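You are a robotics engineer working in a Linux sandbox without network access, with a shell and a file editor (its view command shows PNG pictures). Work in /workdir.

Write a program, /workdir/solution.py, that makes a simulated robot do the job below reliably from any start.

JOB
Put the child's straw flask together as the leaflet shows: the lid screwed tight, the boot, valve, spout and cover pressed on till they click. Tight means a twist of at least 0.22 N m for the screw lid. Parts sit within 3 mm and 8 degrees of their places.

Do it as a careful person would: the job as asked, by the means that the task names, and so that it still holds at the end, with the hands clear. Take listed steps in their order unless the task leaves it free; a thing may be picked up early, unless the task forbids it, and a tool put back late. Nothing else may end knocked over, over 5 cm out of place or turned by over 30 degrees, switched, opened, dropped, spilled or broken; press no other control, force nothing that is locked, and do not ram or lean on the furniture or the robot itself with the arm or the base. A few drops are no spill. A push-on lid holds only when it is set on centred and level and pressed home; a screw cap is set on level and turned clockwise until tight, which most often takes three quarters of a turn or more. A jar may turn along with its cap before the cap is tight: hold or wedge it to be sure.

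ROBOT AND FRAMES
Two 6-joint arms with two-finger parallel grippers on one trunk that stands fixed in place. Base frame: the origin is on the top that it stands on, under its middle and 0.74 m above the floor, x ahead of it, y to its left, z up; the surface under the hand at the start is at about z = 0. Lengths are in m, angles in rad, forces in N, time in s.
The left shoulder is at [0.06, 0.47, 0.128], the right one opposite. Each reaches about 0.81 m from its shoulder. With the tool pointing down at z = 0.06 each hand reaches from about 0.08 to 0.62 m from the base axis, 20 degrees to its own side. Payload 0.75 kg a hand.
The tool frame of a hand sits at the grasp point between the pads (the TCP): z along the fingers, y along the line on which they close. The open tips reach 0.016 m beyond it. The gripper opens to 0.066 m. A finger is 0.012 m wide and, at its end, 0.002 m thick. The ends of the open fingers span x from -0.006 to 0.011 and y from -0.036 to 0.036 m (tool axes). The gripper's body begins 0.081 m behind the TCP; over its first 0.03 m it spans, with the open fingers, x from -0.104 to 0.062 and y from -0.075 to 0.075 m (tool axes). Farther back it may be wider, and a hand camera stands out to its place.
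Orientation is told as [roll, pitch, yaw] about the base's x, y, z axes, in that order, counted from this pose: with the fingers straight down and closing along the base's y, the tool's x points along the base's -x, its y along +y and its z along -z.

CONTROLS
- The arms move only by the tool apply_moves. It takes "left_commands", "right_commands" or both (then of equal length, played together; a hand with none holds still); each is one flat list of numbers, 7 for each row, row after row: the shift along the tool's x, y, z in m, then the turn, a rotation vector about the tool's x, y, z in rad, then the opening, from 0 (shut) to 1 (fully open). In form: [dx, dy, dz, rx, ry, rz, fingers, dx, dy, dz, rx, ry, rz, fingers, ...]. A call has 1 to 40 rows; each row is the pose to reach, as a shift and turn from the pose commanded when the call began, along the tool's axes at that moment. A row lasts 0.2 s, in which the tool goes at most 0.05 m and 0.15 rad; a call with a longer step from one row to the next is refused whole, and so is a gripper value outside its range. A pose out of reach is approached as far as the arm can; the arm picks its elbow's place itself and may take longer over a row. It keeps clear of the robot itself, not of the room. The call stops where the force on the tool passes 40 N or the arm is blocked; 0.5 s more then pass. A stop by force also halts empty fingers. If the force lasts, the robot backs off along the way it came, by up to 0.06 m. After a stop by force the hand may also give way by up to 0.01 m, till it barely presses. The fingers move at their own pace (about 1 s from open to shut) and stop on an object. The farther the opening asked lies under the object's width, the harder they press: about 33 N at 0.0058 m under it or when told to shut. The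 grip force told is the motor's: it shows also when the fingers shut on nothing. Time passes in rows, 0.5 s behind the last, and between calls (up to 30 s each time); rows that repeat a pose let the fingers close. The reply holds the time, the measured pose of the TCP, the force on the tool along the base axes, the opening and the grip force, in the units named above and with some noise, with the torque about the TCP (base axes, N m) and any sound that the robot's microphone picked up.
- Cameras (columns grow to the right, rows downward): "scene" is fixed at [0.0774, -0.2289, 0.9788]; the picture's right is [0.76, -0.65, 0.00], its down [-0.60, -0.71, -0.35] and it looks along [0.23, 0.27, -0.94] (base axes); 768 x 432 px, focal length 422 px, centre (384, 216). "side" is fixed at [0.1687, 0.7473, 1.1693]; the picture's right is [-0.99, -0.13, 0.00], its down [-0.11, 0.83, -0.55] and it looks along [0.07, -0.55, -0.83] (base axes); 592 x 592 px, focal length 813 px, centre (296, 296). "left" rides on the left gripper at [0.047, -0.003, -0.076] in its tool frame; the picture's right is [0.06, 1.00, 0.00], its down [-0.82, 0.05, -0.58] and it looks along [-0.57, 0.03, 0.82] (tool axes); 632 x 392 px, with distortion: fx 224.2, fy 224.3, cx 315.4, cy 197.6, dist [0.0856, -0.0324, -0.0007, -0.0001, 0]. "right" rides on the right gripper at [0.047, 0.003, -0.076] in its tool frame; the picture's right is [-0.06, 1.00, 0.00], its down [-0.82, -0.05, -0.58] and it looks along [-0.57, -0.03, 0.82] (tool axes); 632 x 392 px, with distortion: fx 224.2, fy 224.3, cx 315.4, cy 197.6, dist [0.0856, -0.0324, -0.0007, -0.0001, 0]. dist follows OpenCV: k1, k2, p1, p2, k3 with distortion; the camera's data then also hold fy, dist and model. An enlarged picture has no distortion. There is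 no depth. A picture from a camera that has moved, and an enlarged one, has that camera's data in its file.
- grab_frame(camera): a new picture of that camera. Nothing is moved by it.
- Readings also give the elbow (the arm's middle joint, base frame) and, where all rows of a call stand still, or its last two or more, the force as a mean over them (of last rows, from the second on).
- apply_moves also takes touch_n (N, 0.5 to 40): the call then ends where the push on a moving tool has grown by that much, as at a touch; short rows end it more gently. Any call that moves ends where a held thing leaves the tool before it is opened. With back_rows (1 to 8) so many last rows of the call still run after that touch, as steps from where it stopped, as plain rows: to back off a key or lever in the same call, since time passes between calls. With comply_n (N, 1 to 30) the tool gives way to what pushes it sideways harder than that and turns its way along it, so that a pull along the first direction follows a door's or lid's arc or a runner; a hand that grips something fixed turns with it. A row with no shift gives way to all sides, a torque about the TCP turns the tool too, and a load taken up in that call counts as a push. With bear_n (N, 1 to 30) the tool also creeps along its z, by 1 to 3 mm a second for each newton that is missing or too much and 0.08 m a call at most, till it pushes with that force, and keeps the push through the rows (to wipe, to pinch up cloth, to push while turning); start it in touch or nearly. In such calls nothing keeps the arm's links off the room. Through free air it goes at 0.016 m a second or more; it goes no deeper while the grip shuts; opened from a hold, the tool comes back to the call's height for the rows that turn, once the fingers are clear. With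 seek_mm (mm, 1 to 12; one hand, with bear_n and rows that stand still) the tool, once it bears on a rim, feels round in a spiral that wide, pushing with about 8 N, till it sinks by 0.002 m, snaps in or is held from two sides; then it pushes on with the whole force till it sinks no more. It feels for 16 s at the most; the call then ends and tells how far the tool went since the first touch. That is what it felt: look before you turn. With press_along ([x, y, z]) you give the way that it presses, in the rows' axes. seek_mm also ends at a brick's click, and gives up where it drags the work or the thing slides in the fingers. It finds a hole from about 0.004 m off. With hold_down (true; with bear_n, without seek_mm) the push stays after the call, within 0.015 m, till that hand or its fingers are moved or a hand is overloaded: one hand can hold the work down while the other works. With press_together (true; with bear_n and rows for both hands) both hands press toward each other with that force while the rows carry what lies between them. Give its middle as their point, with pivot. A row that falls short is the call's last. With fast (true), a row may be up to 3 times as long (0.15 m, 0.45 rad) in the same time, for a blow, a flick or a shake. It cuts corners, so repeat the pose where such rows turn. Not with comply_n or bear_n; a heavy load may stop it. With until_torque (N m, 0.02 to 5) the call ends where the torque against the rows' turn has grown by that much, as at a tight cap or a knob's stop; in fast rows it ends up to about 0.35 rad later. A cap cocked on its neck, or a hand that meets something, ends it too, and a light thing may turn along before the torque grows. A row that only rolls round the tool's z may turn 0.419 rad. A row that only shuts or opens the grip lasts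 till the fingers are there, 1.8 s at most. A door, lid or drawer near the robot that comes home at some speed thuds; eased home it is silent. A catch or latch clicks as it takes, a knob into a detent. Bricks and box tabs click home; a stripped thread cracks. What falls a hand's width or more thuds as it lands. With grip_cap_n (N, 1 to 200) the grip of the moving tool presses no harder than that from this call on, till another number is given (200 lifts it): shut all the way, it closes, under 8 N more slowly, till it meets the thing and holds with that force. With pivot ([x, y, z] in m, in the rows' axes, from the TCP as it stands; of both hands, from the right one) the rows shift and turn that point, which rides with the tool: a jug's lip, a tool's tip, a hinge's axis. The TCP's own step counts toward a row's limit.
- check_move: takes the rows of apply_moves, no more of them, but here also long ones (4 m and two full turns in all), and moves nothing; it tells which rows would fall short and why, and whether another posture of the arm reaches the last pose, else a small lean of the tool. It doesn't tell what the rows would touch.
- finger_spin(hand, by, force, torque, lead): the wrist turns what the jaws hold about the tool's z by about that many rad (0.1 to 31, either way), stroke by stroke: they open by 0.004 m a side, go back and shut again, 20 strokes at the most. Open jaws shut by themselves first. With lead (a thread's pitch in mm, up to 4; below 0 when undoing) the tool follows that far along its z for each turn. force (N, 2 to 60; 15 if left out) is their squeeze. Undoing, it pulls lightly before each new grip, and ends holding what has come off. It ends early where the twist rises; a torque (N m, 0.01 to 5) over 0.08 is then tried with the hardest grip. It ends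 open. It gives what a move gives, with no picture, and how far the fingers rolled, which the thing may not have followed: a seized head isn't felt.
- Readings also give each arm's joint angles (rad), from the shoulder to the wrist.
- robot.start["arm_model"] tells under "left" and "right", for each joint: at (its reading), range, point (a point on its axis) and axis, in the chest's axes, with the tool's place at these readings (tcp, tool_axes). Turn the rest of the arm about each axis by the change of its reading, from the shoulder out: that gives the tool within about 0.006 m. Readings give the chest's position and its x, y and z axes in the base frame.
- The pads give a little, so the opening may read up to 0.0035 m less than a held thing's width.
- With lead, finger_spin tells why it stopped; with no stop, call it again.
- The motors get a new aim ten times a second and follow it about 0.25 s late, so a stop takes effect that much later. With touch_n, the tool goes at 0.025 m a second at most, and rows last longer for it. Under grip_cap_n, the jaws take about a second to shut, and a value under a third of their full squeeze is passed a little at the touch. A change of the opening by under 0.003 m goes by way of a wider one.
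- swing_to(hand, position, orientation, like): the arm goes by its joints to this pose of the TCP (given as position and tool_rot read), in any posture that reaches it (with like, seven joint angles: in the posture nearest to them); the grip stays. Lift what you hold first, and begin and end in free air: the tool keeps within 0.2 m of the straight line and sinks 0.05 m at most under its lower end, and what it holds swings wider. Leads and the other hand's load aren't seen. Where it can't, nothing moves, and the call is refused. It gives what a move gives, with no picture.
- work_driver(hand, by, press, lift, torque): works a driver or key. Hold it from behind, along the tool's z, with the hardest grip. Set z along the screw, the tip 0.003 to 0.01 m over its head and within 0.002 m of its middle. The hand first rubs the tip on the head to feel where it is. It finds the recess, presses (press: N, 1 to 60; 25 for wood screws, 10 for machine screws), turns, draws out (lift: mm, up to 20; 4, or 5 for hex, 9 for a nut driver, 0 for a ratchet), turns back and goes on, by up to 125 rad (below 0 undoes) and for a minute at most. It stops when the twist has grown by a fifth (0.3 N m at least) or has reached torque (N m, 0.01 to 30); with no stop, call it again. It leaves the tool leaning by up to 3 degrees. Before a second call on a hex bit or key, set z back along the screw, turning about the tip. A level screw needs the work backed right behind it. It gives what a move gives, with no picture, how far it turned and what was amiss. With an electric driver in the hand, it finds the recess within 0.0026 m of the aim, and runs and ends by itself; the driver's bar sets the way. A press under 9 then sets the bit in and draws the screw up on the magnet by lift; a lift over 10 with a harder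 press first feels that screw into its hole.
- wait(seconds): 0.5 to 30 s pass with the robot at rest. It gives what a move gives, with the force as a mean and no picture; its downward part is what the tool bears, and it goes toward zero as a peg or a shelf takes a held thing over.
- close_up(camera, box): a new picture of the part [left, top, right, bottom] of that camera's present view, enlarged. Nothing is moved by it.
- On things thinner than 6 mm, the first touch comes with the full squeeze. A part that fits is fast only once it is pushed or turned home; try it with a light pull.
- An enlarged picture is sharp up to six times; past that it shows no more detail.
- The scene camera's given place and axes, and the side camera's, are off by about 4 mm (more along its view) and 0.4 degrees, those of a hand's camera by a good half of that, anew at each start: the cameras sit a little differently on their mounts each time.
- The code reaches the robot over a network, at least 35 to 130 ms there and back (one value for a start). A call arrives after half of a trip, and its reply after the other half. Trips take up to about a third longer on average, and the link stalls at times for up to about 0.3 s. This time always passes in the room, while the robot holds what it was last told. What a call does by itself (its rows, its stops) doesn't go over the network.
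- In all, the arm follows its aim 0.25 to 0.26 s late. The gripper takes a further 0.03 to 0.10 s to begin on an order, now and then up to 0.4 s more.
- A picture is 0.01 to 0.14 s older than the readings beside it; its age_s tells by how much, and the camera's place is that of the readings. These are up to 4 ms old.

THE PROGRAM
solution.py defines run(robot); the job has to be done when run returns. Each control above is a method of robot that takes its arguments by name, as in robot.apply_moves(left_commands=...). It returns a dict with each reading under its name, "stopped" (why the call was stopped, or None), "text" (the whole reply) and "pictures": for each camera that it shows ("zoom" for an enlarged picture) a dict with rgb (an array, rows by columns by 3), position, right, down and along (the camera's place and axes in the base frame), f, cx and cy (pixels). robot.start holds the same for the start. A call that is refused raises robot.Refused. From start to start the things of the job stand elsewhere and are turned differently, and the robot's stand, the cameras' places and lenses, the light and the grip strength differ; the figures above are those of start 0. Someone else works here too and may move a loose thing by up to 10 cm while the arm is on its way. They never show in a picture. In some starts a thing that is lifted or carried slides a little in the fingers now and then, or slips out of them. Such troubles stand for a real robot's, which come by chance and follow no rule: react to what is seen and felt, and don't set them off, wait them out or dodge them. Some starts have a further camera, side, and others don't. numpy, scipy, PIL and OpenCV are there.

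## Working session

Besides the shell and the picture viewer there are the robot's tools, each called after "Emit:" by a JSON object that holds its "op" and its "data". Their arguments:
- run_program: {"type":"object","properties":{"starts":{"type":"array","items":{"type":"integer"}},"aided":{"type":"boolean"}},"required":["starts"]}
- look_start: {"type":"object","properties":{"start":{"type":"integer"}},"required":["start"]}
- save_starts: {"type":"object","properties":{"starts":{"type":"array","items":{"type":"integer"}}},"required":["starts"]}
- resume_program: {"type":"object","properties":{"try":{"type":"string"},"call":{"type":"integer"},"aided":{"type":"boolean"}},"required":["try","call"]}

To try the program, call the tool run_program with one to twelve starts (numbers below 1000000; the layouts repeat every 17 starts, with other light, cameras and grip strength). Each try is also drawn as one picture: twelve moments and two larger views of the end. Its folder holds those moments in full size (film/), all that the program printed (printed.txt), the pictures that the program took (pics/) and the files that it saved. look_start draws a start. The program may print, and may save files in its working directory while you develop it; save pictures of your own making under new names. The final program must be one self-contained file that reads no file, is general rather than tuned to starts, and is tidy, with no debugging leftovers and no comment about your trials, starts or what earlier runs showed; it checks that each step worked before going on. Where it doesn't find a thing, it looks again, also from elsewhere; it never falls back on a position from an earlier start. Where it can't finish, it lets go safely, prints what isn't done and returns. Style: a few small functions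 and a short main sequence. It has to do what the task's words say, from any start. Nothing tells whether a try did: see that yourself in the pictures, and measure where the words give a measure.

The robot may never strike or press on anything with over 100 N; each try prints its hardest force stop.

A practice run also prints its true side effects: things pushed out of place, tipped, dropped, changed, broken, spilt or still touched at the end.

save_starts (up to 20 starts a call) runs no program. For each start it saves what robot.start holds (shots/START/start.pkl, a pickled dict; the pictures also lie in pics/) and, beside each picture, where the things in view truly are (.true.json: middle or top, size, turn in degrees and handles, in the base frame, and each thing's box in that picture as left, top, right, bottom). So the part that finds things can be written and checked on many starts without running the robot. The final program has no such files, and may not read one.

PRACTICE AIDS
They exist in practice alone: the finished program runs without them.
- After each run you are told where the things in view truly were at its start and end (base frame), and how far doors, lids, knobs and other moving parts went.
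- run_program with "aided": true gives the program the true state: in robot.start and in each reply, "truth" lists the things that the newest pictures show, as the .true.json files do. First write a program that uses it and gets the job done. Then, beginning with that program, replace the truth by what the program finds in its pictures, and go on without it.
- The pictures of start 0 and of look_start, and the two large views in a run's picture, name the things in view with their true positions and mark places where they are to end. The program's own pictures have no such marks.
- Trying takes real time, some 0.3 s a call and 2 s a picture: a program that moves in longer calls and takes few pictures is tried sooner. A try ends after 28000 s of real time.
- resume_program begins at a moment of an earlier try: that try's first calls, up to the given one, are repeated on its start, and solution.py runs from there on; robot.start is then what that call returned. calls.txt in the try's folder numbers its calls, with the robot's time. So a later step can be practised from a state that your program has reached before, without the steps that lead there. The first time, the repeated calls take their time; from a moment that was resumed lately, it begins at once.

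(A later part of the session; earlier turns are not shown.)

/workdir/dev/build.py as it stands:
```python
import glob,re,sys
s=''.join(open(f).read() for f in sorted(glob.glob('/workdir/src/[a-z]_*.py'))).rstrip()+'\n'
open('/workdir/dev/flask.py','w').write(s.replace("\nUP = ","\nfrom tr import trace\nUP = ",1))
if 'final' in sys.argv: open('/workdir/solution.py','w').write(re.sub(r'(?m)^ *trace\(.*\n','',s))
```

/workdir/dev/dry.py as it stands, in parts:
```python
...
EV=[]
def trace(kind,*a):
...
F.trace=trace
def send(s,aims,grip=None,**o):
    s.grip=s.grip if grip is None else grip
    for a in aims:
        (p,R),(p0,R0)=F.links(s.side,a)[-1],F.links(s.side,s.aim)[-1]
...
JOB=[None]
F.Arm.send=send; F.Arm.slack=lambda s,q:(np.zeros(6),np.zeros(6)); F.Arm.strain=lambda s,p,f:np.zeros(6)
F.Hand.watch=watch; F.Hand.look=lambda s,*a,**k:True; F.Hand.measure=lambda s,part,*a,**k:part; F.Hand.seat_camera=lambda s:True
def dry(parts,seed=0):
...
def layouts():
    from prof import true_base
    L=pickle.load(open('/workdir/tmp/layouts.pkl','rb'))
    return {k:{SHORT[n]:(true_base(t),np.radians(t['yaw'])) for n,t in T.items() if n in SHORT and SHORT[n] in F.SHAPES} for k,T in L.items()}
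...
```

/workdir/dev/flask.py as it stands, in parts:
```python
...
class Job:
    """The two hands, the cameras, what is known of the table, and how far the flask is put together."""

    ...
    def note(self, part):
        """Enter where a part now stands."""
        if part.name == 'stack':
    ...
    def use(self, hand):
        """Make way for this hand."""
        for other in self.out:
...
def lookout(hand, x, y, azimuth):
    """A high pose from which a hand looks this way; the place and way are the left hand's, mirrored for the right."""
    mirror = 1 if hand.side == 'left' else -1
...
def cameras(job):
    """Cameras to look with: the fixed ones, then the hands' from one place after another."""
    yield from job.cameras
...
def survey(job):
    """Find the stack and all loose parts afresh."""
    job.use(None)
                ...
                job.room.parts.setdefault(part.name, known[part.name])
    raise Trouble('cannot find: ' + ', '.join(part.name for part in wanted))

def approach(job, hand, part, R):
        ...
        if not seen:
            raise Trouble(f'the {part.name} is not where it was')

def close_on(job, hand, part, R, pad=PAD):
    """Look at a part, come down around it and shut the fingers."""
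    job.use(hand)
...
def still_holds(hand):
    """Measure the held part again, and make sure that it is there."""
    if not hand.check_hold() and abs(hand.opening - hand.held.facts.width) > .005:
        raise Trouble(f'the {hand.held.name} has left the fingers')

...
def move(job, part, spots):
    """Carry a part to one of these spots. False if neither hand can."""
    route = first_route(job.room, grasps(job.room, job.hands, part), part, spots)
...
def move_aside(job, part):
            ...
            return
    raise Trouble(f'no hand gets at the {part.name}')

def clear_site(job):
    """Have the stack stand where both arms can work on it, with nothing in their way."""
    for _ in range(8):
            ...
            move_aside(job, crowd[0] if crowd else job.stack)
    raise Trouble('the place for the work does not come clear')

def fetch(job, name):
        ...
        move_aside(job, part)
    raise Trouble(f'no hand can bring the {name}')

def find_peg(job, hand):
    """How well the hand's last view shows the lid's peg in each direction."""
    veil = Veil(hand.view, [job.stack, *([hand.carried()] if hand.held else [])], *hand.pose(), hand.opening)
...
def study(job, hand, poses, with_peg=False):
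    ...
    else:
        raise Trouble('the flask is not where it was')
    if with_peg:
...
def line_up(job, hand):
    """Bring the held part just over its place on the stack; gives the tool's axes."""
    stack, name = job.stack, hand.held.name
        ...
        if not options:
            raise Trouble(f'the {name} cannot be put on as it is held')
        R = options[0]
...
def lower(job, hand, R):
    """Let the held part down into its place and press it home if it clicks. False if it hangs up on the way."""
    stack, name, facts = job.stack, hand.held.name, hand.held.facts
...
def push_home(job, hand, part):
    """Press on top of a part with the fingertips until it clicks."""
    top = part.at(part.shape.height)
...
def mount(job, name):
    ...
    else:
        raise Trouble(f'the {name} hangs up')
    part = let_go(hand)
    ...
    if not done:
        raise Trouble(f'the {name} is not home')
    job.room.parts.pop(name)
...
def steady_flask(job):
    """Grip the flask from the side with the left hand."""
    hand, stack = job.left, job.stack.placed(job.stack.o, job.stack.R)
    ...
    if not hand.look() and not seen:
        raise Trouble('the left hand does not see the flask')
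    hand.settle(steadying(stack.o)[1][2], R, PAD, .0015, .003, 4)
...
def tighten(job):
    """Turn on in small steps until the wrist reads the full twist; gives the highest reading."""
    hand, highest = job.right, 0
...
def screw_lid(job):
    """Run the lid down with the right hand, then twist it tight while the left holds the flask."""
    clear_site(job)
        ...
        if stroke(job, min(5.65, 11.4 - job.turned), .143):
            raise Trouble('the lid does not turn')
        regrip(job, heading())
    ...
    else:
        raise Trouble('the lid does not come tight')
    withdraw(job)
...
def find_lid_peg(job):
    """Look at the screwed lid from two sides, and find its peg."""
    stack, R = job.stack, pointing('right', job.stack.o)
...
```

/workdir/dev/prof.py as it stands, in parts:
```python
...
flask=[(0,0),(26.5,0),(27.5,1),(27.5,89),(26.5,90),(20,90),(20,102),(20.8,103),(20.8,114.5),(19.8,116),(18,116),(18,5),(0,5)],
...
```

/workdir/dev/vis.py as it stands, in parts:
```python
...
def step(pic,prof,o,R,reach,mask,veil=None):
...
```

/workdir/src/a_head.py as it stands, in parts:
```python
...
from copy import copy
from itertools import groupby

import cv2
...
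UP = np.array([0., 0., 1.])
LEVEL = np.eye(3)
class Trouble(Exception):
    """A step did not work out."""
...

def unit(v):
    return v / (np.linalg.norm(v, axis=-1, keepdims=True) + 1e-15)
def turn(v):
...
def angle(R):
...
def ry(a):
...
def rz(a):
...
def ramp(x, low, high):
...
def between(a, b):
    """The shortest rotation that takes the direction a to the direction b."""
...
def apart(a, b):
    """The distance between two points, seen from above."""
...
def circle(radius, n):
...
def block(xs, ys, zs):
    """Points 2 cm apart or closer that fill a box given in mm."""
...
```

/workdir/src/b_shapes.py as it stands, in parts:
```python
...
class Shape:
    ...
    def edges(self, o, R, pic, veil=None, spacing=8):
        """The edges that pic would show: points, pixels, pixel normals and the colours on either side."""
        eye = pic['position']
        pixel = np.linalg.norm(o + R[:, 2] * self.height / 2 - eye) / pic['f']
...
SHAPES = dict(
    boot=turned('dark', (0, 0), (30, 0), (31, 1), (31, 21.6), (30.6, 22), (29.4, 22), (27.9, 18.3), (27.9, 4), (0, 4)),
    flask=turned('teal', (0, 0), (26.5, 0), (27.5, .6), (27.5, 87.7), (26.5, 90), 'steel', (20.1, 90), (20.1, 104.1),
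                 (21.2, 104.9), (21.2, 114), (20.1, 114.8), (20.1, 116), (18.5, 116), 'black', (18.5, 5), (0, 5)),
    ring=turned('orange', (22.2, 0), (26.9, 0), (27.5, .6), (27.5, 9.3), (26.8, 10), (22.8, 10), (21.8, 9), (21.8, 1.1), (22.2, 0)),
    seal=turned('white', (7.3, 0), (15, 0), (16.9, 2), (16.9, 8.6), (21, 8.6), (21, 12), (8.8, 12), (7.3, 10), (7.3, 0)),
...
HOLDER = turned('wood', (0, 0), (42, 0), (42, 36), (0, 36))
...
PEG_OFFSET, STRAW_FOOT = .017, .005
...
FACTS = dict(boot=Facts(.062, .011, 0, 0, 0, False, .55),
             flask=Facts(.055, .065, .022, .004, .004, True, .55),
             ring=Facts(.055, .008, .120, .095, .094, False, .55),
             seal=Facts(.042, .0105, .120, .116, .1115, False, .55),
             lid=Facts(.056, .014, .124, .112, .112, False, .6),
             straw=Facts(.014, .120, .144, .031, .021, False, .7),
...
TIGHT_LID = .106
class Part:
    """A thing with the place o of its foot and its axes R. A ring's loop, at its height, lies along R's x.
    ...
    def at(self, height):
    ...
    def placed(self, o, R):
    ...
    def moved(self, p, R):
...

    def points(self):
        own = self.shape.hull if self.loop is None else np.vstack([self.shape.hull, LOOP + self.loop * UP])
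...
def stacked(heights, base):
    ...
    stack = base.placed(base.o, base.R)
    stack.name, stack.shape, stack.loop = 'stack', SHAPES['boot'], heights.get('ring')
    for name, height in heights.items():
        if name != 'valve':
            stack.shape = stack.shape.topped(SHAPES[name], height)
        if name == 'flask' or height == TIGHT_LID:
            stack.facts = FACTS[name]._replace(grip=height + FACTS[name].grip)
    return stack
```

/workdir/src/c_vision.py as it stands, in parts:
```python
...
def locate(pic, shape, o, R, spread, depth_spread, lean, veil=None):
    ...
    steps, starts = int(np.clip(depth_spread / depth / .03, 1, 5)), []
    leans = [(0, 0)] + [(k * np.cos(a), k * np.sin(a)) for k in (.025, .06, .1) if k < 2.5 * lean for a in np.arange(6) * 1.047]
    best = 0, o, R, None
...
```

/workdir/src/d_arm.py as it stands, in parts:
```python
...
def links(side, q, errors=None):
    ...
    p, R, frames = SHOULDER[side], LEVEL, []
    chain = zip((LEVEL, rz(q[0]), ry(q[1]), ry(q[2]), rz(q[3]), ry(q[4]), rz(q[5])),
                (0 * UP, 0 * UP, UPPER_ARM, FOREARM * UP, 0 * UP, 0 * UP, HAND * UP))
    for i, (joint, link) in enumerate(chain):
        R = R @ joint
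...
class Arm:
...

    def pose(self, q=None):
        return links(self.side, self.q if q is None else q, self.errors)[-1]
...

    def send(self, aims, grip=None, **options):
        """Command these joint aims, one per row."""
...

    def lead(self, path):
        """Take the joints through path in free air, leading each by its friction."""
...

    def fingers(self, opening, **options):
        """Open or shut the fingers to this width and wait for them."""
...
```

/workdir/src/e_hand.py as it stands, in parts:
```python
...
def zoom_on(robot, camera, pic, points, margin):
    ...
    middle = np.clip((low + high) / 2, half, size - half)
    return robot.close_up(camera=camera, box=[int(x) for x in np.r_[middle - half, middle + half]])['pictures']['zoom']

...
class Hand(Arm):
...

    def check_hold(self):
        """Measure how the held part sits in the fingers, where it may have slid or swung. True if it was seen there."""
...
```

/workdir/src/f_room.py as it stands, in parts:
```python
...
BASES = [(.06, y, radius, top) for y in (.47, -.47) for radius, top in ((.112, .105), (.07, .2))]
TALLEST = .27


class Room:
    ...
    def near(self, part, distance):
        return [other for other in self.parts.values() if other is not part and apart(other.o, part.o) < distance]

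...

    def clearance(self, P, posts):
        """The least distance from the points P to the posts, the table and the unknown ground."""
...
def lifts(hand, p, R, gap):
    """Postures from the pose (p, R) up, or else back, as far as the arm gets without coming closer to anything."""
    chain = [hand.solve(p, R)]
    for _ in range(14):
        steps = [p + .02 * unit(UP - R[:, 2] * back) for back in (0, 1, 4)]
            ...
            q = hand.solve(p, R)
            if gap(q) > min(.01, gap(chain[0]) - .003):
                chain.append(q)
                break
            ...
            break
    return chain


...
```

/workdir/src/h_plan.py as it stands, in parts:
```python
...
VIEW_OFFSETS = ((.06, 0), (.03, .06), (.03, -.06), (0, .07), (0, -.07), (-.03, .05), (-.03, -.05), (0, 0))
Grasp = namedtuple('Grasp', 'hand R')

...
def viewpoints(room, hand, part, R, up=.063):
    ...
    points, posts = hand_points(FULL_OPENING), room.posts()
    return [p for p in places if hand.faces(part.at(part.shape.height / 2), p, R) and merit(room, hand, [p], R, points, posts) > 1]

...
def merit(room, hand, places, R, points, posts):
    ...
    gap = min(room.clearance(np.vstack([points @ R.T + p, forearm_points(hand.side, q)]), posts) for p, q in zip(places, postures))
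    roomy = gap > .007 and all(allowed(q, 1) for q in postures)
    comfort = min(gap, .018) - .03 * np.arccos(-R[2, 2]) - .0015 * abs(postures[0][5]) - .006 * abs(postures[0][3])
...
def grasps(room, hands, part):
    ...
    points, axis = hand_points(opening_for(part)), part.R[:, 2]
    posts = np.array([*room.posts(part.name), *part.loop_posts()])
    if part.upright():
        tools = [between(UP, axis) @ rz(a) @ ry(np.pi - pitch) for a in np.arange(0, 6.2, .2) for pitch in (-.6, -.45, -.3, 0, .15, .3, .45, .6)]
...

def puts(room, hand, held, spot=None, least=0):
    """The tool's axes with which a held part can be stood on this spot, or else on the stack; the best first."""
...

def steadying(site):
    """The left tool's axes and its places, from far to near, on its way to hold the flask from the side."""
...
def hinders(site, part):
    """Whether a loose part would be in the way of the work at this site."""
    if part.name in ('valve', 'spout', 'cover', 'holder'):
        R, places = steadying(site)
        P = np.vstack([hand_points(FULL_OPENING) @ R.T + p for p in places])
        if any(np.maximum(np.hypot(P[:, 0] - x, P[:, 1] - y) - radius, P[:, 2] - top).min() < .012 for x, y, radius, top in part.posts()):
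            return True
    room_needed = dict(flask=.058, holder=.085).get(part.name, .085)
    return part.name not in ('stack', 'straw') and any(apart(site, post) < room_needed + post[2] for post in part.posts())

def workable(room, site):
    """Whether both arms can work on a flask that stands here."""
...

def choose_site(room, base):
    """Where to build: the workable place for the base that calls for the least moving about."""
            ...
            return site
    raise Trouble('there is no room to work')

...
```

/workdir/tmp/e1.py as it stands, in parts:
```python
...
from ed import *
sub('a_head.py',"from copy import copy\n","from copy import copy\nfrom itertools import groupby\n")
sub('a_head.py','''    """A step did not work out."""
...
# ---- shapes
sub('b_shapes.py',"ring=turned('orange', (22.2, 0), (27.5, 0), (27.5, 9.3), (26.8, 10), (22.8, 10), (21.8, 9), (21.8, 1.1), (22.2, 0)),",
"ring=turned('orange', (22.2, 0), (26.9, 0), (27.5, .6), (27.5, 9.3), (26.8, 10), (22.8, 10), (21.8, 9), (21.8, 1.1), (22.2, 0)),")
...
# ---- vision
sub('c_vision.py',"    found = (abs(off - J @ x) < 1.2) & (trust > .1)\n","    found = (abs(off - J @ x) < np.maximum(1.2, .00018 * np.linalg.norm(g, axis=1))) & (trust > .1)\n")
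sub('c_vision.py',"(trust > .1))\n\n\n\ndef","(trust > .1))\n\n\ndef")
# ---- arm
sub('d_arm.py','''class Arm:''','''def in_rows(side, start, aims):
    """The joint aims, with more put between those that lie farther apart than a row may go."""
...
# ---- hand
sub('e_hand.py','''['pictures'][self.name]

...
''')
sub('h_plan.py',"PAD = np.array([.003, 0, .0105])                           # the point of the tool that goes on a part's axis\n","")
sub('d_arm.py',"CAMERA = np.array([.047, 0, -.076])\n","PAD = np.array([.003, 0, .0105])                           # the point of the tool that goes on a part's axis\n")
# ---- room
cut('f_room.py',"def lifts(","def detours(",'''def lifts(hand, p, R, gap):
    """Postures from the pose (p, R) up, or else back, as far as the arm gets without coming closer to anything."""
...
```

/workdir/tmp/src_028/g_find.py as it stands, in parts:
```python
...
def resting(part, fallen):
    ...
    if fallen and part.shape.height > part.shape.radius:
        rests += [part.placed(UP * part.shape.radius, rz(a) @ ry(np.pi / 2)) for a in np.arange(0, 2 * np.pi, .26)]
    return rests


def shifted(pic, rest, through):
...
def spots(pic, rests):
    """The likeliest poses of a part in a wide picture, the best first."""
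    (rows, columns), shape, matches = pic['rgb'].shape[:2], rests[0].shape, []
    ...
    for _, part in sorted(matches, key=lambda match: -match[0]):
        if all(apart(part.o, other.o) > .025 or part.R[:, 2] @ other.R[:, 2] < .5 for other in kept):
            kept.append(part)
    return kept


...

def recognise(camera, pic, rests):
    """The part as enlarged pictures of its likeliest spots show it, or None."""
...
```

```bash
cd /workdir && cat > tmp/e2.py <<'E'
import sys; sys.path.insert(0,'/workdir/tmp')
from ed import *
sub('a_head.py',"from itertools import groupby\n","from itertools import chain, groupby, islice\n")
sub('a_head.py','''def unit(v):''','''def first(options, complaint):
    for option in options:
        return option
    raise Trouble(complaint)


def unit(v):''')
sub('b_shapes.py','''        if name == 'flask' or height == TIGHT_LID:
            stack.facts = FACTS[name]._replace(grip=height + FACTS[name].grip)
''','''        if name == 'flask' or height == TIGHT_LID:
            stack.facts = FACTS[name]._replace(grip=max(.085, height + FACTS[name].grip))
''')
sub('b_shapes.py',"    stack.name, stack.shape, stack.loop = 'stack', SHAPES['boot'], heights.get('ring')\n","    stack.name, stack.shape, stack.facts, stack.loop = 'stack', SHAPES['boot'], FACTS['boot'], heights.get('ring')\n")
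sub('b_shapes.py','''    def points(self):''','''    def aligned(self, o, axis):
        return self.placed(o, between(self.R[:, 2], axis) @ self.R)

    def points(self):''')
sub('c_vision.py',"for k in (.025, .06, .1) if k","for k in (.025, .06, .1, .2, .33) if k")
cut('d_arm.py',"    def send(self","    def lead(self",'''    def send(self, aims, **options):
        """Command these joint aims, one after another."""
        aims = in_rows(self.side, self.aim, aims)
        for batch in (aims[i:i + 40] for i in range(0, len(aims), 40)):
            (p0, R0), poses = links(self.side, self.aim)[-1], [links(self.side, aim)[-1] for aim in batch]
            rows = [float(x) for p, R in poses for x in (*((p - p0) @ R0), *angle(R0.T @ R), self.grip)]
            reply = self.sense(self.robot.apply_moves(**{self.side + '_commands': rows}, **options))
            self.aim = batch[-1]
            if self.stopped or np.linalg.norm(poses[-1][0] - self.read[0]) > .03 and 'out of reach' in reply['text']:
                self.aim, self.stopped = self.resting_aim(), self.stopped or 'out of reach'
                return

''')
cut('d_arm.py',"    def fingers(self",None,'''    def fingers(self, opening):
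        """Open or shut the fingers to this width and wait for them."""
        self.grip = min(1., opening / FULL_OPENING)
        self.send([self.aim] * 2)

''')
sub('f_room.py',"if other is not part and apart","if other.name != part.name and apart")
sub('f_room.py',"    chain = [hand.solve(p, R)]\n","    postures = [hand.solve(p, R)]\n")
sub('f_room.py',"gap(chain[0]) - .003):\n                chain.append(q)","gap(postures[0]) - .003):\n                postures.append(q)")
sub('f_room.py',"    return chain\n","    return postures\n")
sub('d_arm.py',"    chain = zip((LEVEL, rz(q[0])","    joints = zip((LEVEL, rz(q[0])")
sub('d_arm.py',"                (0 * UP, 0 * UP, UPPER_ARM","                 (0 * UP, 0 * UP, UPPER_ARM")
sub('d_arm.py',"in enumerate(chain):","in enumerate(joints):")
sub('f_room.py','''    def clearance(self''','''    def snug_posts(self, *ignore):
        """The posts, with the stack as it is shaped and a little slimmer, for a hand that works right on it."""
        stack = self.parts['stack']
        tiers = [(*stack.at(z)[:2], r - ROOM_TO_SPARE, z - ROOM_TO_SPARE) for r, z in stack.shape.corners]
        return np.array([*self.posts('stack', *ignore), *tiers])

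    def clearance(self''')
sub('f_room.py',"TALLEST = .27\n","TALLEST, ROOM_TO_SPARE = .27, .007\n")
# ---- finding
sub('g_find.py','''        rests += [part.placed(UP * part.shape.radius, rz(a) @ ry(np.pi / 2)) for a in np.arange(0, 2 * np.pi, .26)]
    return rests''','''        rests += [part.placed(UP * part.shape.radius, rz(a) @ ry(np.pi / 2)) for a in np.arange(0, 2 * np.pi, .26)]
    for rest in rests:
        rest.aloft = False
    return rests''')
sub('g_find.py','''    """The likeliest poses of a part in a wide picture, the best first."""''','''    """The four likeliest poses of a part in a wide picture, the best first."""''')
sub('g_find.py','''        if all(apart(part.o, other.o) > .025 or part.R[:, 2] @ other.R[:, 2] < .5 for other in kept):
            kept.append(part)
    return kept
''','''        if all(apart(part.o, other.o) > .025 or part.R[:, 2] @ other.R[:, 2] < .5 for other in kept):
            kept.append(part)
    yield from kept[:4]
''')
cut('g_find.py',"def recognise(",None,'''def confirm(camera, pic, part, room):
    """How well an enlarged picture shows the part about this pose, and the part where it does."""
    distance, in_holder = np.linalg.norm(part.o - pic['position']), part.name == 'straw' and part.upright() and not part.aloft
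    zoom = camera.picture(part.points(), .025 / distance * pic['f'])
    veil = camera.veil(zoom, [Part('holder', part.o * [1, 1, 0], shape=HOLDER)] if in_holder else room.near(part, .03))
    lean = .1 if part.aloft or not part.upright() else .03 if in_holder or isinstance(camera, Hand) else .005
    found, o, R, _ = locate(zoom, part.shape, part.o, part.R, .02, .06 * distance, lean, veil)
    score = found - .2 * on_paper(pic, part) - .2 * ramp(abs(o[2] - part.o[2]) / distance, .05, .15) - .03 * (not part.upright())
    trace('spot', camera, part, zoom, veil, found, o, R, score)
    seen = part.placed(o, R)
    if seen.loop is not None:
        aim_loop(zoom, seen)
    axis = R[:, 2] if part.aloft else UP if part.upright() else unit(R[:, 2] * [1, 1, 0])
    return score, shifted(zoom, seen.aligned(part.o, axis), seen.at(seen.shape.height / 2))


def recognise(camera, pic, part, room, fallen):
    """The part where it was noted or else at one of its likeliest spots in a wide picture; None if it is at none."""
    best = .72, None
    for guess in chain([room.parts[part.name]] if part.name in room.parts else [], spots(pic, resting(part, fallen))):
        best = max(best, confirm(camera, pic, guess, room), key=lambda pair: pair[0])
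        if best[0] > .85:
            break
    return best[1]

''')
# ---- planning
sub('h_plan.py',"Grasp = namedtuple","HEADROOM = .028                                            # of a held part that passes over the stack\nGrasp = namedtuple")
sub('h_plan.py',"hand.faces(part.at(part.shape.height / 2), p, R)","hand.faces(part, p, R)")
sub('h_plan.py',"roomy = gap > .007 and","roomy = gap > ROOM_TO_SPARE and")
sub('h_plan.py',"    posts = np.array([*room.posts(part.name), *part.loop_posts()])\n","    posts = np.array([*(room.snug_posts if part.aloft else room.posts)(part.name), *part.loop_posts()])\n")
cut('h_plan.py',"def puts(","def steadying(",'''def turns(held, axis):
    """The tool's axes, all round, with which a held part lies along this axis."""
    return [turn(axis * a) @ between(held.R[:, 2], axis) for a in np.arange(0, 6.2, .2)]


def table_puts(room, hand, held, spot, least=0):
    """The tool's axes with which a held part can be put on the table as spot is; the best first."""
    points, posts = hand_points(opening_for(held), held), room.posts(held.name)
    return ranked([(merit(room, hand, [spot.o + UP * z - R @ held.o for z in (0, .035)], R, points, posts), R)
                   for R in turns(held, spot.R[:, 2])], least)


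def stack_puts(room, hand, held, least=0):
    """The tool's axes with which a held part can be put on the stack; the best first."""
    stack, options = room.parts['stack'], []
    over, seat = stack.at(stack.shape.height + HEADROOM), seat_on(stack, held.name, held.facts.release)
    laden = hand_points(opening_for(held), held), room.posts(held.name)
    bare = hand_points(opening_for(held)), room.snug_posts(held.name)
    for R in (R for R in turns(held, UP) if suits(held, R, stack)):
        above = merit(room, hand, [foot - R @ held.o for foot in (over, *side_views(over, R))], R, *laden)
        options.append((above and min(above, .03 + merit(room, hand, [seat - R @ held.o], R, *bare)), R))
    return ranked(options, least)


def first_route(room, hands, part, spots=(None,)):
    """The best grasp with which a part can be put on one of these spots, or else on the stack; and that spot."""
    hopeless = set()
    for hand, R in grasps(room, hands, part):
        held = part.moved(-grip_point(part, R) @ R, R.T)
        kind = hand.side, *held.R[:, 2].round(1), *held.R[:, 0].round(1) * (part.name == 'ring')
        for spot in spots if kind not in hopeless else ():
            if table_puts(room, hand, held, spot, 1) if spot else stack_puts(room, hand, held, 1):
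                if viewpoints(room, hand, part, R):
                    return Grasp(hand, R), spot
                break
        else:
            hopeless.add(kind)
    return None


''')
sub('h_plan.py','''    """Whether a loose part would be in the way of the work at this site."""
''','''    """Whether a loose part would be in the way of the work at this site."""
    if part.aloft or part.name in ('stack', 'straw'):
        return False
''')
cut('h_plan.py',"    room_needed = ","def workable",'''    return any(apart(site, post) < post[2] + (.058 if part.name == 'flask' else .085) for post in part.posts())


''')
cut('h_plan.py',"def choose_site(",None,'''def sites(room, stack):
    """The workable places for the stack; first those that call for the least moving about."""
    def effort(site):
        crowd = sum(hinders(site, part) for part in room.parts.values())
        return crowd + .8 * (site is not here) + 2 * apart(site, (.24, -.15))

    here = stack.o * [1, 1, 0]
    return (site for site in sorted([here, *block((140, 440), (-300, 0), (0, 0))], key=effort) if workable(room, site))


def free_spots(room, part, site, lying=False):
    """The part at places out of the way that the right arm reaches, upright or lying; the nearest and roomiest first."""
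    posts, options = room.posts(part.name), []
    for middle in block((0, 440), (-440, 60), (0, 0))[::2]:
        axis = unit((SHOULDER['right'] - middle) * [1, 1, 0]) if lying else UP
        spot = part.aligned(middle + (UP * part.shape.radius - axis * part.shape.height / 2) * lying, axis)
        spot.aloft, outline = False, np.vstack([circle(part.shape.radius, 8) + (*post[:2], .025) for post in spot.placed(spot.o, spot.R).posts()[:11]])
        gap = room.clearance(outline, posts)
        if gap > .03 and .2 + .12 * lying < apart(middle, SHOULDER['right']) < .5 and not hinders(site, spot):
            elbow_room = min(apart(middle, post) - post[2] - part.shape.radius for post in posts)
            options.append((min(gap, .04) + min(elbow_room, .07) - .05 * apart(middle, part.o), spot))
    return [spot for spot in ranked(options, -1) if apart(spot.o, site) > .13][:12]

''')
sub('h_plan.py',"        spot.aloft, outline = False, np.vstack([circle(part.shape.radius, 8) + (*post[:2], .025) for post in spot.placed(spot.o, spot.R).posts()[:11]])\n        gap = room.clearance(outline, posts)\n",
"        spot.aloft, spot.loop = False, None\n        gap = room.clearance(np.vstack([circle(radius, 8) + (x, y, .025) for x, y, radius, _ in spot.posts()]), posts)\n")
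E
python3 tmp/e2.py && cat > src/i_steps.py <<'E'

# ---------------------------------------------------------------- keeping track

ORDER = ('flask', 'ring', 'seal', 'lid', 'straw', 'valve', 'spout', 'cover')
LOOKOUTS = ((.28, .47, -1.2), (.28, .47, -.2), (.25, .15, 0), (.25, .15, -1.6), (.25, .15, -2.8), (.25, .15, 1.5))


class Job:
    """The two hands, the cameras, what is known of the table, and how far the flask is put together."""

    def __init__(self, robot):
        self.left, self.right = self.hands = [Hand(robot, side) for side in ('left', 'right')]
        self.cameras = [Camera(robot, name) for name in ('scene', 'side') if name in robot.start['pictures']]
        self.mishaps = Trouble, robot.Refused, cv2.error, ValueError
        self.room, self.heights, self.site, self.turned = Room(), {}, None, 0.
        self.stack = stacked({}, Part('boot'))
        self.out, self.upset = list(self.hands), False

    def build(self, name, height):
        """Count a part in with the stack."""
        self.heights[name] = height
        self.room.parts.pop(name, None)
        self.note(stacked(self.heights, self.stack))

    def note(self, part):
        """Enter where a part now stands."""
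        self.room.add(part)
        if part.name == 'stack':
            self.stack = part
        if part.name == 'straw' and part.upright() and not part.aloft:
            self.room.add(Part('holder', part.o * [1, 1, 0], shape=HOLDER))

    def use(self, hand):
        """Make way for this hand."""
        for other in self.out:
            if other is not hand:
                travel(self.room, other, *lookout(other, *LOOKOUTS[0]))
        self.out = [hand] if hand else []


def lookout(hand, x, y, azimuth):
    """A high pose from which a hand looks this way; the place and way are the left hand's, mirrored for the right."""
    mirror = 1 if hand.side == 'left' else -1
    return np.array([x, y * mirror, .32]), rz(azimuth * mirror) @ ry(np.pi)


def get_ready(job):
    """Take both hands out of the fixed cameras' view, and find how their own cameras sit."""
    for hand in job.hands:
        hand.glide(*lookout(hand, *LOOKOUTS[0]))
        hand.seat_camera()
    job.out = []


def cameras(job):
    """Cameras to look with: the fixed ones, then the hands' from one place after another."""
    yield from job.cameras
    for place in LOOKOUTS:
        for hand in job.hands:
            p, R = lookout(hand, *place)
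            if not hand.held and reaches(hand.side, p, R):
                job.use(hand)
                hand.grip = 1.
                travel(job.room, hand, p, R)
                for part in [part for part in job.room.parts.values() if part.facts and hand.faces(part, p, R)][:3]:
                    hand.watch(part)
                    hand.look()
                yield hand
                if place == LOOKOUTS[2]:
                    yield job.cameras[0]


def spy(job, camera, pic, part):
    """Find a part in a camera's wide picture and note it. True if it was found."""
    seen = recognise(camera, pic, part, job.room, job.upset)
    if seen:
        seen.doubt = .012 if camera in job.hands else .006
        job.note(seen)
    return bool(seen)


def survey(job):
    """Find the stack and all loose parts afresh."""
    job.use(None)
    held = [hand.held.name for hand in job.hands if hand.held]
    wanted = [part for part in [job.stack, *(Part(name) for name in ORDER if name not in job.heights)] if part.name not in held]
    for camera in cameras(job):
        pic = camera.picture()
        wanted = [part for part in wanted if not spy(job, camera, pic, part)]
        if not wanted:
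            return
    raise Trouble('cannot find: ' + ', '.join(part.name for part in wanted))


# ---------------------------------------------------------------- picking up and putting down

def glance(job, hand, p, R):
    """Go to (p, R) and look at the watched part. True if it is there."""
    travel(job.room, hand, p, R)
    return hand.look(job.room.near(hand.part, .15))


def approach(job, hand, part, R):
    """Look at a part from well over it, then from near by; where it has gone, look about."""
    hand.grip, before = 1., copy(part)
    hand.watch(part)
    far = viewpoints(job.room, hand, part, R)
    if not (any(glance(job, hand, p, R) for p in far[:2])
            and any(glance(job, hand, p, R) for p in viewpoints(job.room, hand, part, R, .013)[:2] + far[:1])):
        job.upset = True
        raise (Moved if spy(job, hand, hand.picture(), part) else Trouble)(f'the {part.name} is not where it was')
    shift = (part.o - before.o) * [1, 1, 0]
    for other in job.room.near(part, .15):
        if other.doubt == before.doubt > part.doubt and np.linalg.norm(shift) < .02:
            other.o = other.o + shift                      # the camera that placed both was off by the same
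    return between(before.R[:, 2], part.R[:, 2]) @ R


def shut_on(hand, width, name):
    hand.fingers(0)
    if not -.005 < hand.opening - width < .003:
        raise Trouble(f'the fingers missed the {name}')


def close_on(job, hand, part, R, pad=PAD):
    """Look at a part, come down around it and shut the fingers."""
    job.use(hand)
    R = approach(job, hand, part, R)
    p, hand.grip = grip_point(part, R) + R @ (PAD - pad), opening_for(part) / FULL_OPENING
    hand.settle(np.r_[p[:2], hovering(part, R)[2]], R, PAD, .001, .003)
    hand.glide(p + UP * .001, R, .01)
    hand.settle(p, R, PAD, .0013, .0015)
    shut_on(hand, part.facts.width, part.name)
    trace('shut', hand, part)


def pick(job, part, grasp):
    close_on(job, grasp.hand, part, grasp.R)
    part.aloft = False
    grasp.hand.take_hold(job.room.parts.pop(part.name))


def check_hold(hand):
    """Measure the held part again, and make sure that it is there."""
    if not hand.measure_hold() and not hand.holds():
        raise Trouble(f'the {hand.held.name} has left the fingers')


def let_go(hand):
    part, hand.held = hand.carried(), None
    hand.relax()
    hand.fingers(part.facts.width + .012)
    return part


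def put_down(job, hand, spot):
    """Put the held part on the table as spot is."""
    axis, R = spot.R[:, 2], first(table_puts(job.room, hand, hand.held, spot), f'the {spot.name} cannot be put down')
    travel(job.room, hand, *hand.tool_for(spot.o + UP * .035, axis, R))
    check_hold(hand)
    p, R = hand.tool_for(spot.o, axis, R)
    hand.glide(p + UP * .003, R, .01)
    hand.settle(p, R, hand.held.o, .004, .002)
    part = let_go(hand)
    part.doubt = .005
    job.note(part.aligned(np.r_[part.o[:2], spot.o[2]], axis))


def move(job, part, spots):
    """Carry a part to one of these spots. False if neither hand can."""
    route = spots and first_route(job.room, job.hands, part, spots)
    if route:
        pick(job, part, route[0])
        put_down(job, route[0].hand, route[1])
    return bool(route)


def spots_for(job, part):
    """Where a part could stand out of the way."""
    if part.name == 'stack':
        others = (site for site in sites(job.room, part) if apart(site, part.o) > .06)
        return [part.aligned(site, UP) for site in islice(others, 6) if not any(hinders(site, other) for other in job.room.parts.values())]
    return [] if part.name in ('holder', 'straw') else free_spots(job.room, part, job.site)


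def move_aside(job, part):
    """Stand a part on a free spot; or else, if it lies, lay it there more handily; or else move a neighbour."""
    if part.name != 'stack' and move(job, part, spots_for(job, part)):
        return
    if not part.upright() and not part.aloft:
        handier = [spot for spot in free_spots(job.room, part, job.site, True) if apart(spot.o, part.o) > .03]
        if move(job, part, handier):
            return
    neighbours = sorted(job.room.near(part, .13), key=lambda other: apart(other.o, part.o) + (other.name == 'stack'))
    if part.aloft or not any(move(job, other, spots_for(job, other)) for other in neighbours):
        raise Trouble(f'no hand gets at the {part.name}')


def clear_site(job):
    """Have the stack stand where both arms can work on it, with nothing in their way."""
    for _ in range(8):
        if job.site is None or apart(job.site, job.stack.o) > .02:
            job.site = first(sites(job.room, job.stack), 'there is no room to work')
        there = job.stack.upright() and apart(job.site, job.stack.o) < .02
        crowd = [part for part in job.room.parts.values() if part.facts and hinders(job.site, part)]
        trace('site', job.site, [part.name for part in crowd])
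        if there and (job.turned or not crowd):
            return
        if crowd or not move(job, job.stack, [job.stack.aligned(job.site, UP)]):
            move_aside(job, crowd[0] if crowd else job.stack)
    raise Trouble('the place for the work does not come clear')


def fetch(job, name):
    """Get a part into the right hand so that it can go on the stack; by way of a free spot if need be."""
    for _ in range(5):
        part = job.room.parts[name]
        if not part.aloft:
            clear_site(job)
            part = job.room.parts[name]
        route = first_route(job.room, [job.right], part)
        if route:
            return pick(job, part, route[0])
        move_aside(job, part)
    raise Trouble(f'no hand can bring the {name}')


# ---------------------------------------------------------------- putting a part on

def find_peg(job, hand):
    """How well the hand's last view shows the lid's peg in each direction."""
    veil = hand.veil(hand.view, [job.stack, *([hand.carried()] if hand.held else [])])
    return peg_scores(hand.view, job.stack, circle(PEG_OFFSET, 180) + UP * FACTS['valve'].seat, veil)


def study(job, poses, with_peg):
    """Look at the stack with the right hand from these poses until it has been seen twice."""
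    hand, stack, scores = job.right, job.stack, []
    job.use(hand)
    hand.watch(stack)
    for i, (p, R) in enumerate(poses):
        travel(job.room, hand, p, R)
        if hand.held and i == 0:
            check_hold(hand)
        if hand.look(job.room.near(stack, .15)):
            scores.append(find_peg(job, hand) if with_peg else 0)
        if len(scores) == 2:
            break
    else:
        raise Trouble('the flask is not where it was')
    if with_peg:
        scores = np.convolve(np.tile(np.nan_to_num(scores, nan=.4).mean(0), 3), [.25, .5, .25], 'same')[180:360]
        best, rival = scores.max(), np.roll(scores, -scores.argmax())[12:-12].max()
        trace('peg', scores.argmax() * 2, best.round(2), rival.round(2))
        if best > rival + .12:
            stack.peg = stack.R @ circle(1, 180)[scores.argmax()]


def overlooking(job, part, up=.063):
    """Poses from which the empty right hand sees a part on the stack."""
    for R in job.right.pose()[1], pointing('right', part.o), pointing('right', part.o, 0, 2):
        for p in viewpoints(job.room, job.right, part, R, up):
            yield p, R


def find_lid_peg(job):
    """Look at the screwed lid from two sides, and find its peg."""
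    job.right.grip = 1.
    for start in (1, 3, 5):
        study(job, islice(overlooking(job, job.stack, .04), start, start + 4), True)
        if job.stack.peg is not None:
            return
    raise Trouble("the lid's peg is not seen")


def line_up(job):
    """Bring the held part just over its place on the stack; gives the tool's axes."""
    hand, stack, name = job.right, job.stack, job.right.held.name
    top, axis = stack.shape.height + HEADROOM, UP
    for _ in range(2):
        R = first(stack_puts(job.room, hand, hand.held), f'the {name} cannot be put on as it is held')
        study(job, (hand.tool_for(side_views(stack.at(top + up), R)[i], UP, R) for up in (0, .025) for i in (0, 1)), name == 'valve')
        if suits(hand.held, R, stack):
            break
    travel(job.room, hand, *hand.tool_for(seat_on(stack, name, top - .01), stack.R[:, 2], R))
    check_hold(hand)
    if hand.held.shape.radius < .015:
        hand.look()
    hand.settle(*hand.tool_for(seat_on(stack, name, hand.held.facts.entry + .004), stack.R[:, 2], R), hand.held.o, .0006, .002)
    return R


def lower(job, R):
    """Let the held part down into its place and press it home if it clicks. False if it hangs up on the way."""
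    hand, stack, name, facts = job.right, job.stack, job.right.held.name, job.right.held.facts
    hand.heard = ''
    for height in sorted({max(facts.entry - .007, facts.release), facts.release}, reverse=True):
        p, R = hand.tool_for(seat_on(stack, name, height), stack.R[:, 2], R)
        hand.glide(p, R, .004 if facts.entry - height < .03 else .008)
        for _ in range(2):
            if hand.miss(p, R, hand.held.o)[2] < -.002 and not hand.clicked():
                hand.glide(p, R, .004)
        trace('lower', hand, height, hand.miss(p, R, hand.held.o))
        if hand.miss(p, R, hand.held.o)[2] < -.0042 and not hand.clicked():
            return False
    for newtons in (8, 14, 20) if facts.clicks else ():
        if not hand.clicked():
            hand.press(hand.carried().o, newtons)
            trace('lower', hand, newtons, hand.miss(p, R, hand.held.o))
    return True


def push_home(hand, part):
    """Press on top of a part with the fingertips until it clicks."""
    top, tip, (p, R) = part.at(part.shape.height), np.array([.003, 0, .016]), hand.pose()
    hand.glide(np.r_[p[:2], top[2] + .03], R, .01)
    hand.fingers(.036 if part.name == 'flask' else 0)
    straight = between(R[:, 2], -UP) @ R
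    R = straight if reaches(hand.side, top + UP * .04, straight) else R
    hand.settle(top + UP * .005 - R @ tip, R, tip, .001, .003)
    hand.glide(top - R @ tip, R, .002)
    for newtons in (15, 24, 32):
        if not hand.clicked():
            hand.press(top, newtons)
            trace('lower', hand, newtons, hand.miss(top - R @ tip, R, tip))


def set_on(job):
    """Put the part that the right hand holds on the stack, let go of it, and see to its click."""
    hand, facts, name = job.right, job.right.held.facts, job.right.held.name
    if not any(lower(job, line_up(job)) for _ in range(3)):
        raise Trouble(f'the {name} hangs up')
    part = let_go(hand).aligned(seat_on(job.stack, name, facts.seat), job.stack.R[:, 2])
    part.aloft, part.doubt = True, .005
    job.note(part)
    if facts.clicks and not hand.clicked():
        push_home(hand, part)


def in_place(seen, wanted, eye):
    """Whether a part is seen where it is wanted; the thinner it is, the less its distance from the eye counts."""
    off, sight = seen.at(seen.facts.grip) - wanted.at(seen.facts.grip), unit(seen.at(seen.facts.grip) - eye)
    off = off - sight * (off @ sight) * (1 - seen.shape.radius / .035)
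    trace('sits', seen.name, (off * 1e3).round(1), np.degrees(np.arccos(min(1, seen.R[:, 2] @ wanted.R[:, 2]))).round(1))
    return np.linalg.norm(off) < .0035 and seen.R[:, 2] @ wanted.R[:, 2] > np.cos(.08)


def sits(job, part, height):
    """Whether the right hand sees a part in its place, at this height, on the rest of the stack. Notes where it is."""
    hand, rest, last = job.right, stacked({name: z for name, z in job.heights.items() if name != part.name}, job.stack), None
    job.use(hand)
    hand.grip = 1.
    hand.watch(rest)
    for p, R in islice(overlooking(job, part), 3):
        travel(job.room, hand, p, R)
        hand.look([part, *job.room.near(rest, .15)])
        job.stack.o, wanted = rest.o, part.aligned(rest.at(height), rest.R[:, 2])
        seen = hand.measure(wanted, .008, .06, [rest]) or hand.measure(wanted, .02, .15, [rest])
        if seen and in_place(seen, wanted, hand.placed(hand.lens)['position']):
            return True
        last = seen or last
    if not last:
        raise Trouble(f'the {part.name} is not seen on the flask')
    part.o, part.R = last.o, last.R
    return False


def mount(job, name):
    """Put one part in its place on the stack; if it does not end up home, take it off and do it again."""
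    facts = FACTS[name]
    for _ in range(4):
        part = job.room.parts.get(name)
        if part and part.aloft and (job.right.clicked() if facts.clicks else sits(job, part, facts.seat)):
            if name == 'ring':
                job.stack.R = part.aligned(part.o, job.stack.R[:, 2]).R
            return job.build(name, facts.seat)
        if not job.right.held:
            fetch(job, name)
        set_on(job)
    raise Trouble(f'the {name} is not home')


# ---------------------------------------------------------------- screwing the lid

THREAD_PITCH, RUN_DOWN = .003, 11.4                        # m per turn; rad that one hand turns the lid by itself
TIGHT_ENOUGH, TIGHT_AIM = .3, .4                           # N m as read, friction included
LID_PAD = PAD * [.3, 1, 1]


def lid_grip(job):
    """The height at which the right hand grips the lid, and its axes: wound right back, later clear of the left hand."""
    foot, site = max(TIGHT_LID, FACTS['lid'].seat - THREAD_PITCH * job.turned / (2 * np.pi)), job.stack.o
    heading = 2.8 if job.turned < RUN_DOWN - 3 else bearing('left', site) + np.pi - bearing('right', site) + .9
    return foot + FACTS['lid'].grip, pointing('right', site, 0, heading)


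def stroke(job, by, step, **options):
    """Turn the lid clockwise with a light push, following its thread. Gives what stopped it, if anything."""
    hand = job.right
    (p, R), start = hand.pose(), hand.q
    rest = hand.resting_aim() + hand.strain(p, -UP * 9)
    way = hand.solve(p - UP * THREAD_PITCH * by / (2 * np.pi), R) - start + [0, 0, 0, 0, 0, by]
    n = int(by / step) + 1
    hand.send([rest + way * k / n for k in range(1, n + 1)], **options)
    job.turned += hand.q[5] - start[5]
    job.stack.o = (hand.pose()[0] + hand.pose()[1] @ LID_PAD) * [1, 1, 0]
    trace('stroke', hand, job.turned)
    return hand.stopped


def regrip(job):
    """Let go of the lid, wind the wrist back and grip again."""
    hand, (height, R) = job.right, lid_grip(job)
    p = job.stack.at(height) - R @ LID_PAD
    hand.relax()
    hand.fingers(FULL_OPENING)
    hand.follow(sweep([hand.q, hand.solve(p + UP * .003, hand.pose()[1]), hand.solve(p + UP * .003, R)]))
    hand.settle(p, R, LID_PAD, .001, .002)
    shut_on(hand, FACTS['lid'].width, 'lid')


def steady_flask(job):
    """Grip the flask from the side with the left hand."""
    hand, stack = job.left, copy(job.stack)
    hand.grip, job.out = 1., list(job.hands)
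    hand.watch(stack)
    R, places = steadying(stack.o)
    seen = glance(job, hand, places[0], R)
    hand.glide(steadying(stack.o)[1][1], R)
    if not hand.look() and not seen:
        raise Trouble('the left hand does not see the flask')
    hand.settle(steadying(stack.o)[1][2], R, PAD, .0015, .003)
    hand.look()
    hand.settle(steadying(stack.o)[1][3], R, PAD, .0015, .003)
    shut_on(hand, FACTS['flask'].width, 'flask')


def tighten(job):
    """Turn on in small steps until the wrist reads the full twist; gives the highest reading."""
    hand, highest = job.right, 0
    for _ in range(10):
        hand.send([hand.aim + [0, 0, 0, 0, 0, .012 * min(k, 3)] for k in range(1, 8)])
        highest = max(highest, abs(hand.torque[2]))
        trace('stroke', hand, job.turned)
        if highest > TIGHT_AIM:
            break
    return highest


def screw_lid(job):
    """Run the lid down with the right hand, then twist it tight while the left holds the flask."""
    clear_site(job)
    height, R = lid_grip(job)
    job.stack.facts = FACTS['lid']._replace(grip=height)
    close_on(job, job.right, job.stack, R, LID_PAD)
    while job.turned < RUN_DOWN - 3:
        if stroke(job, min(5.65, RUN_DOWN - job.turned), .143):
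            raise Trouble('the lid does not turn')
        regrip(job)
    job.build('lid', TIGHT_LID)
    steady_flask(job)
    for _ in range(9):
        if stroke(job, 1.8, .046, until_torque=.15) and tighten(job) > TIGHT_ENOUGH:
            break
        regrip(job)
    else:
        raise Trouble('the lid does not come tight')
    withdraw(job)
    if not sits(job, Part('lid', job.stack.at(TIGHT_LID)), TIGHT_LID):
        raise Trouble('the lid is not all the way down')


# ---------------------------------------------------------------- the job

def withdraw(job):
    """Open the empty hands that are out, and take them back from what they were at."""
    for hand in (hand for hand in (job.right, job.left) if hand in job.out):
        hand.relax()
        if hand.held and not hand.holds():
            hand.held = None
        if not hand.held:
            hand.fingers(max(hand.grip * FULL_OPENING, hand.opening + .02))
        p, R = hand.pose()
        if R[2, 2] > -.2:
            hand.follow(hand.line(p - R[:, 2] * .09 + UP * .015, R, .015))
        elif p[2] < .2 and allowed(joints_for(hand.side, p + UP * .04, R)):
            hand.glide(p + UP * .04, R, .015)


def set_aside(job, hand):
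    """Put down what a hand still holds: standing if it can, else lying."""
    job.use(hand)
    check_hold(hand)
    part = hand.carried()
    spots = chain(spots_for(job, part), free_spots(job.room, part, job.site, True))
    put_down(job, hand, first((spot for spot in spots if table_puts(job.room, hand, hand.held, spot)), f'no room for the {part.name}'))


def recover(job):
    """Draw back, look at the table afresh, and empty the hands; only a straw that can still go on is kept."""
    withdraw(job)
    survey(job)
    for hand in job.hands:
        if hand.held and not (hand is job.right and hand.held.name == 'straw' and stack_puts(job.room, hand, hand.held)):
            set_aside(job, hand)


def attempt(job, step, *args):
    """Do a step; where it goes wrong, recover and try again."""
    trace('step', job, step.__name__, args)
    trouble = None
    for _ in range(8):
        try:
            if trouble and not isinstance(trouble, Moved):
                recover(job)
            return step(job, *args)
        except job.mishaps as mishap:
            print(mishap)
            trace('trouble', job)
            trouble, job.upset = mishap, True
    raise Trouble(f'gave up: {trouble}')


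def finish(job):
    """Let go of anything still held, on the table, and take both hands clear."""
    for hand in job.hands:
        if hand.held:
            set_aside(job, hand)
    job.use(None)


def run(robot):
    job = Job(robot)
    steps = [(get_ready,), (survey,), *((mount, name) for name in ORDER[:4]),
             (screw_lid,), (find_lid_peg,), *((mount, name) for name in ORDER[4:])]
    try:
        while steps:
            attempt(job, *steps[0])
            steps.pop(0)
    except Trouble as trouble:
        print(f'{trouble}. Not done:', ', '.join(' '.join([step.__name__, *args]) for step, *args in steps))
    try:
        attempt(job, finish)
    except Trouble as trouble:
        print(f'{trouble}. The hands are not clear.')
E
python3 - <<'E'
import sys; sys.path.insert(0,'/workdir/tmp')
from ed import *
sub('e_hand.py','def check_hold(self)','def measure_hold(self)')
sub('i_steps.py',"    top, axis = stack.shape.height + HEADROOM, UP\n","    top = stack.shape.height + HEADROOM\n")
sub('d_arm.py','''    def pose(self, q=None):''','''    def clicked(self):
        return 'snap' in self.heard

    def pose(self, q=None):''')
sub('/workdir/dev/dry.py',"def send(s,aims,grip=None,**o):\n    s.grip=s.grip if grip is None else grip\n    for a in aims:","def send(s,aims,**o):\n    for a in F.in_rows(s.side,s.aim,aims):")
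sub('/workdir/dev/dry.py',"F.Arm.send=send;","def swing(s,q): s.aim=s.q=q; EV.append('swing')\nF.Arm.swing=swing; F.Arm.send=send;")
sub('/workdir/dev/dry.py',"F.Hand.watch=watch;","F.Hand.veil=lambda *a:None; F.Hand.watch=watch;")
E
python3 dev/build.py && python3 dev/dry.py 0 4
```

```text
0 [ 195. -146.] 11s 1949 rows flask:r0.0 ring:l0.3 ring:r0.0 seal:l0.0 seal:r0.0 lid:l0.0 lid:r0.0 stack:r0.0 swing swing straw:r0.0 valve:l0.3 valve:r0.0 spout:r0.3 cover:r0.0
no hand gets at the valve
4 [ 178. -160.] 9s 1289 rows stack:r0.0 flask:r0.3 ring:l0.0 ring:r0.0 seal:r0.0 lid:r0.0 stack:r0.0 swing swing straw:r0.0 cover:r0.0 TROUBLE no hand gets at the valve ['attempt', 'mount', 'fetch', 'move_aside']/workdir/dev/flask.py:1119: RuntimeWarning: invalid value encountered in arccos
  comfort = min(gap, .018) - .03 * np.arccos(-R[2, 2]) - .0015 * abs(postures[0][5]) - .006 * abs(postures[0][3])
```

```bash
cd /workdir && python3 - <<'E'
import sys; sys.path.insert(0,'/workdir/tmp')
from ed import *
sub('h_plan.py',"np.arccos(-R[2, 2])","np.arccos(min(1, -R[2, 2]))")
E
python3 dev/build.py; cat > tmp/d3.py <<'E'
import sys; sys.path.insert(0,'/workdir/dev')
from dry import *
L=layouts(); ev,job,t=dry(L[4],4)
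room=job.room; part=room.parts['valve']
print({n:(p.o*1e3).round().tolist() for n,p in room.parts.items()})
G=F.grasps(room,job.hands,part); print(len(G),[ (g.hand.side[0],round(float(np.arccos(min(1,-g.R[2,2]))),2),len(F.viewpoints(room,g.hand,part,g.R))) for g in G[:12]])
for hand,R in G[:4]:
    held=part.moved(-F.grip_point(part,R)@R,R.T); print(len(F.stack_puts(room,hand,held,0)),len(F.stack_puts(room,hand,held,1)))
print(len(F.spots_for(job,part)))
E
python3 tmp/d3.py
```

```text
no hand gets at the valve
{'holder': [233.0, -423.0, 0.0], 'valve': [316.0, -165.0, 0.0], 'spout': [303.0, 41.0, 0.0], 'stack': [178.0, -160.0, 0.0], 'cover': [240.0, -280.0, 0.0]}
0 []
12
```

```bash
cd /workdir && cat >> tmp/d3.py <<'E'
R=F.pointing('right',part.o); p=F.grip_point(part,R); P=F.hand_points(F.opening_for(part))@R.T+p
print(p,F.joints_for('right',p,R),room.clearance(P,room.posts('valve')))
for post in room.posts('valve'): print(post.round(3),round(room.clearance(P,post[None]),3))
E
python3 tmp/d3.py | tail -14
```

```text
[0.303 0.041 0.01  0.033] -0.024
[ 0.178 -0.16   0.031  0.151] -0.024
[ 0.211 -0.163  0.007  0.104] -0.024
[ 0.206 -0.142  0.007  0.104] -0.024
[ 0.217 -0.162  0.007  0.104] -0.024
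[ 0.212 -0.141  0.007  0.104] -0.024
[ 0.223 -0.161  0.007  0.104] -0.024
[ 0.218 -0.139  0.007  0.104] -0.024
[ 0.229 -0.159  0.007  0.104] -0.024
[ 0.224 -0.138  0.007  0.104] -0.024
[ 0.234 -0.152  0.007  0.104] -0.024
[ 0.233 -0.147  0.007  0.104] -0.024
[ 0.231 -0.142  0.007  0.104] -0.024
[ 0.24  -0.28   0.028  0.046] -0.024
```

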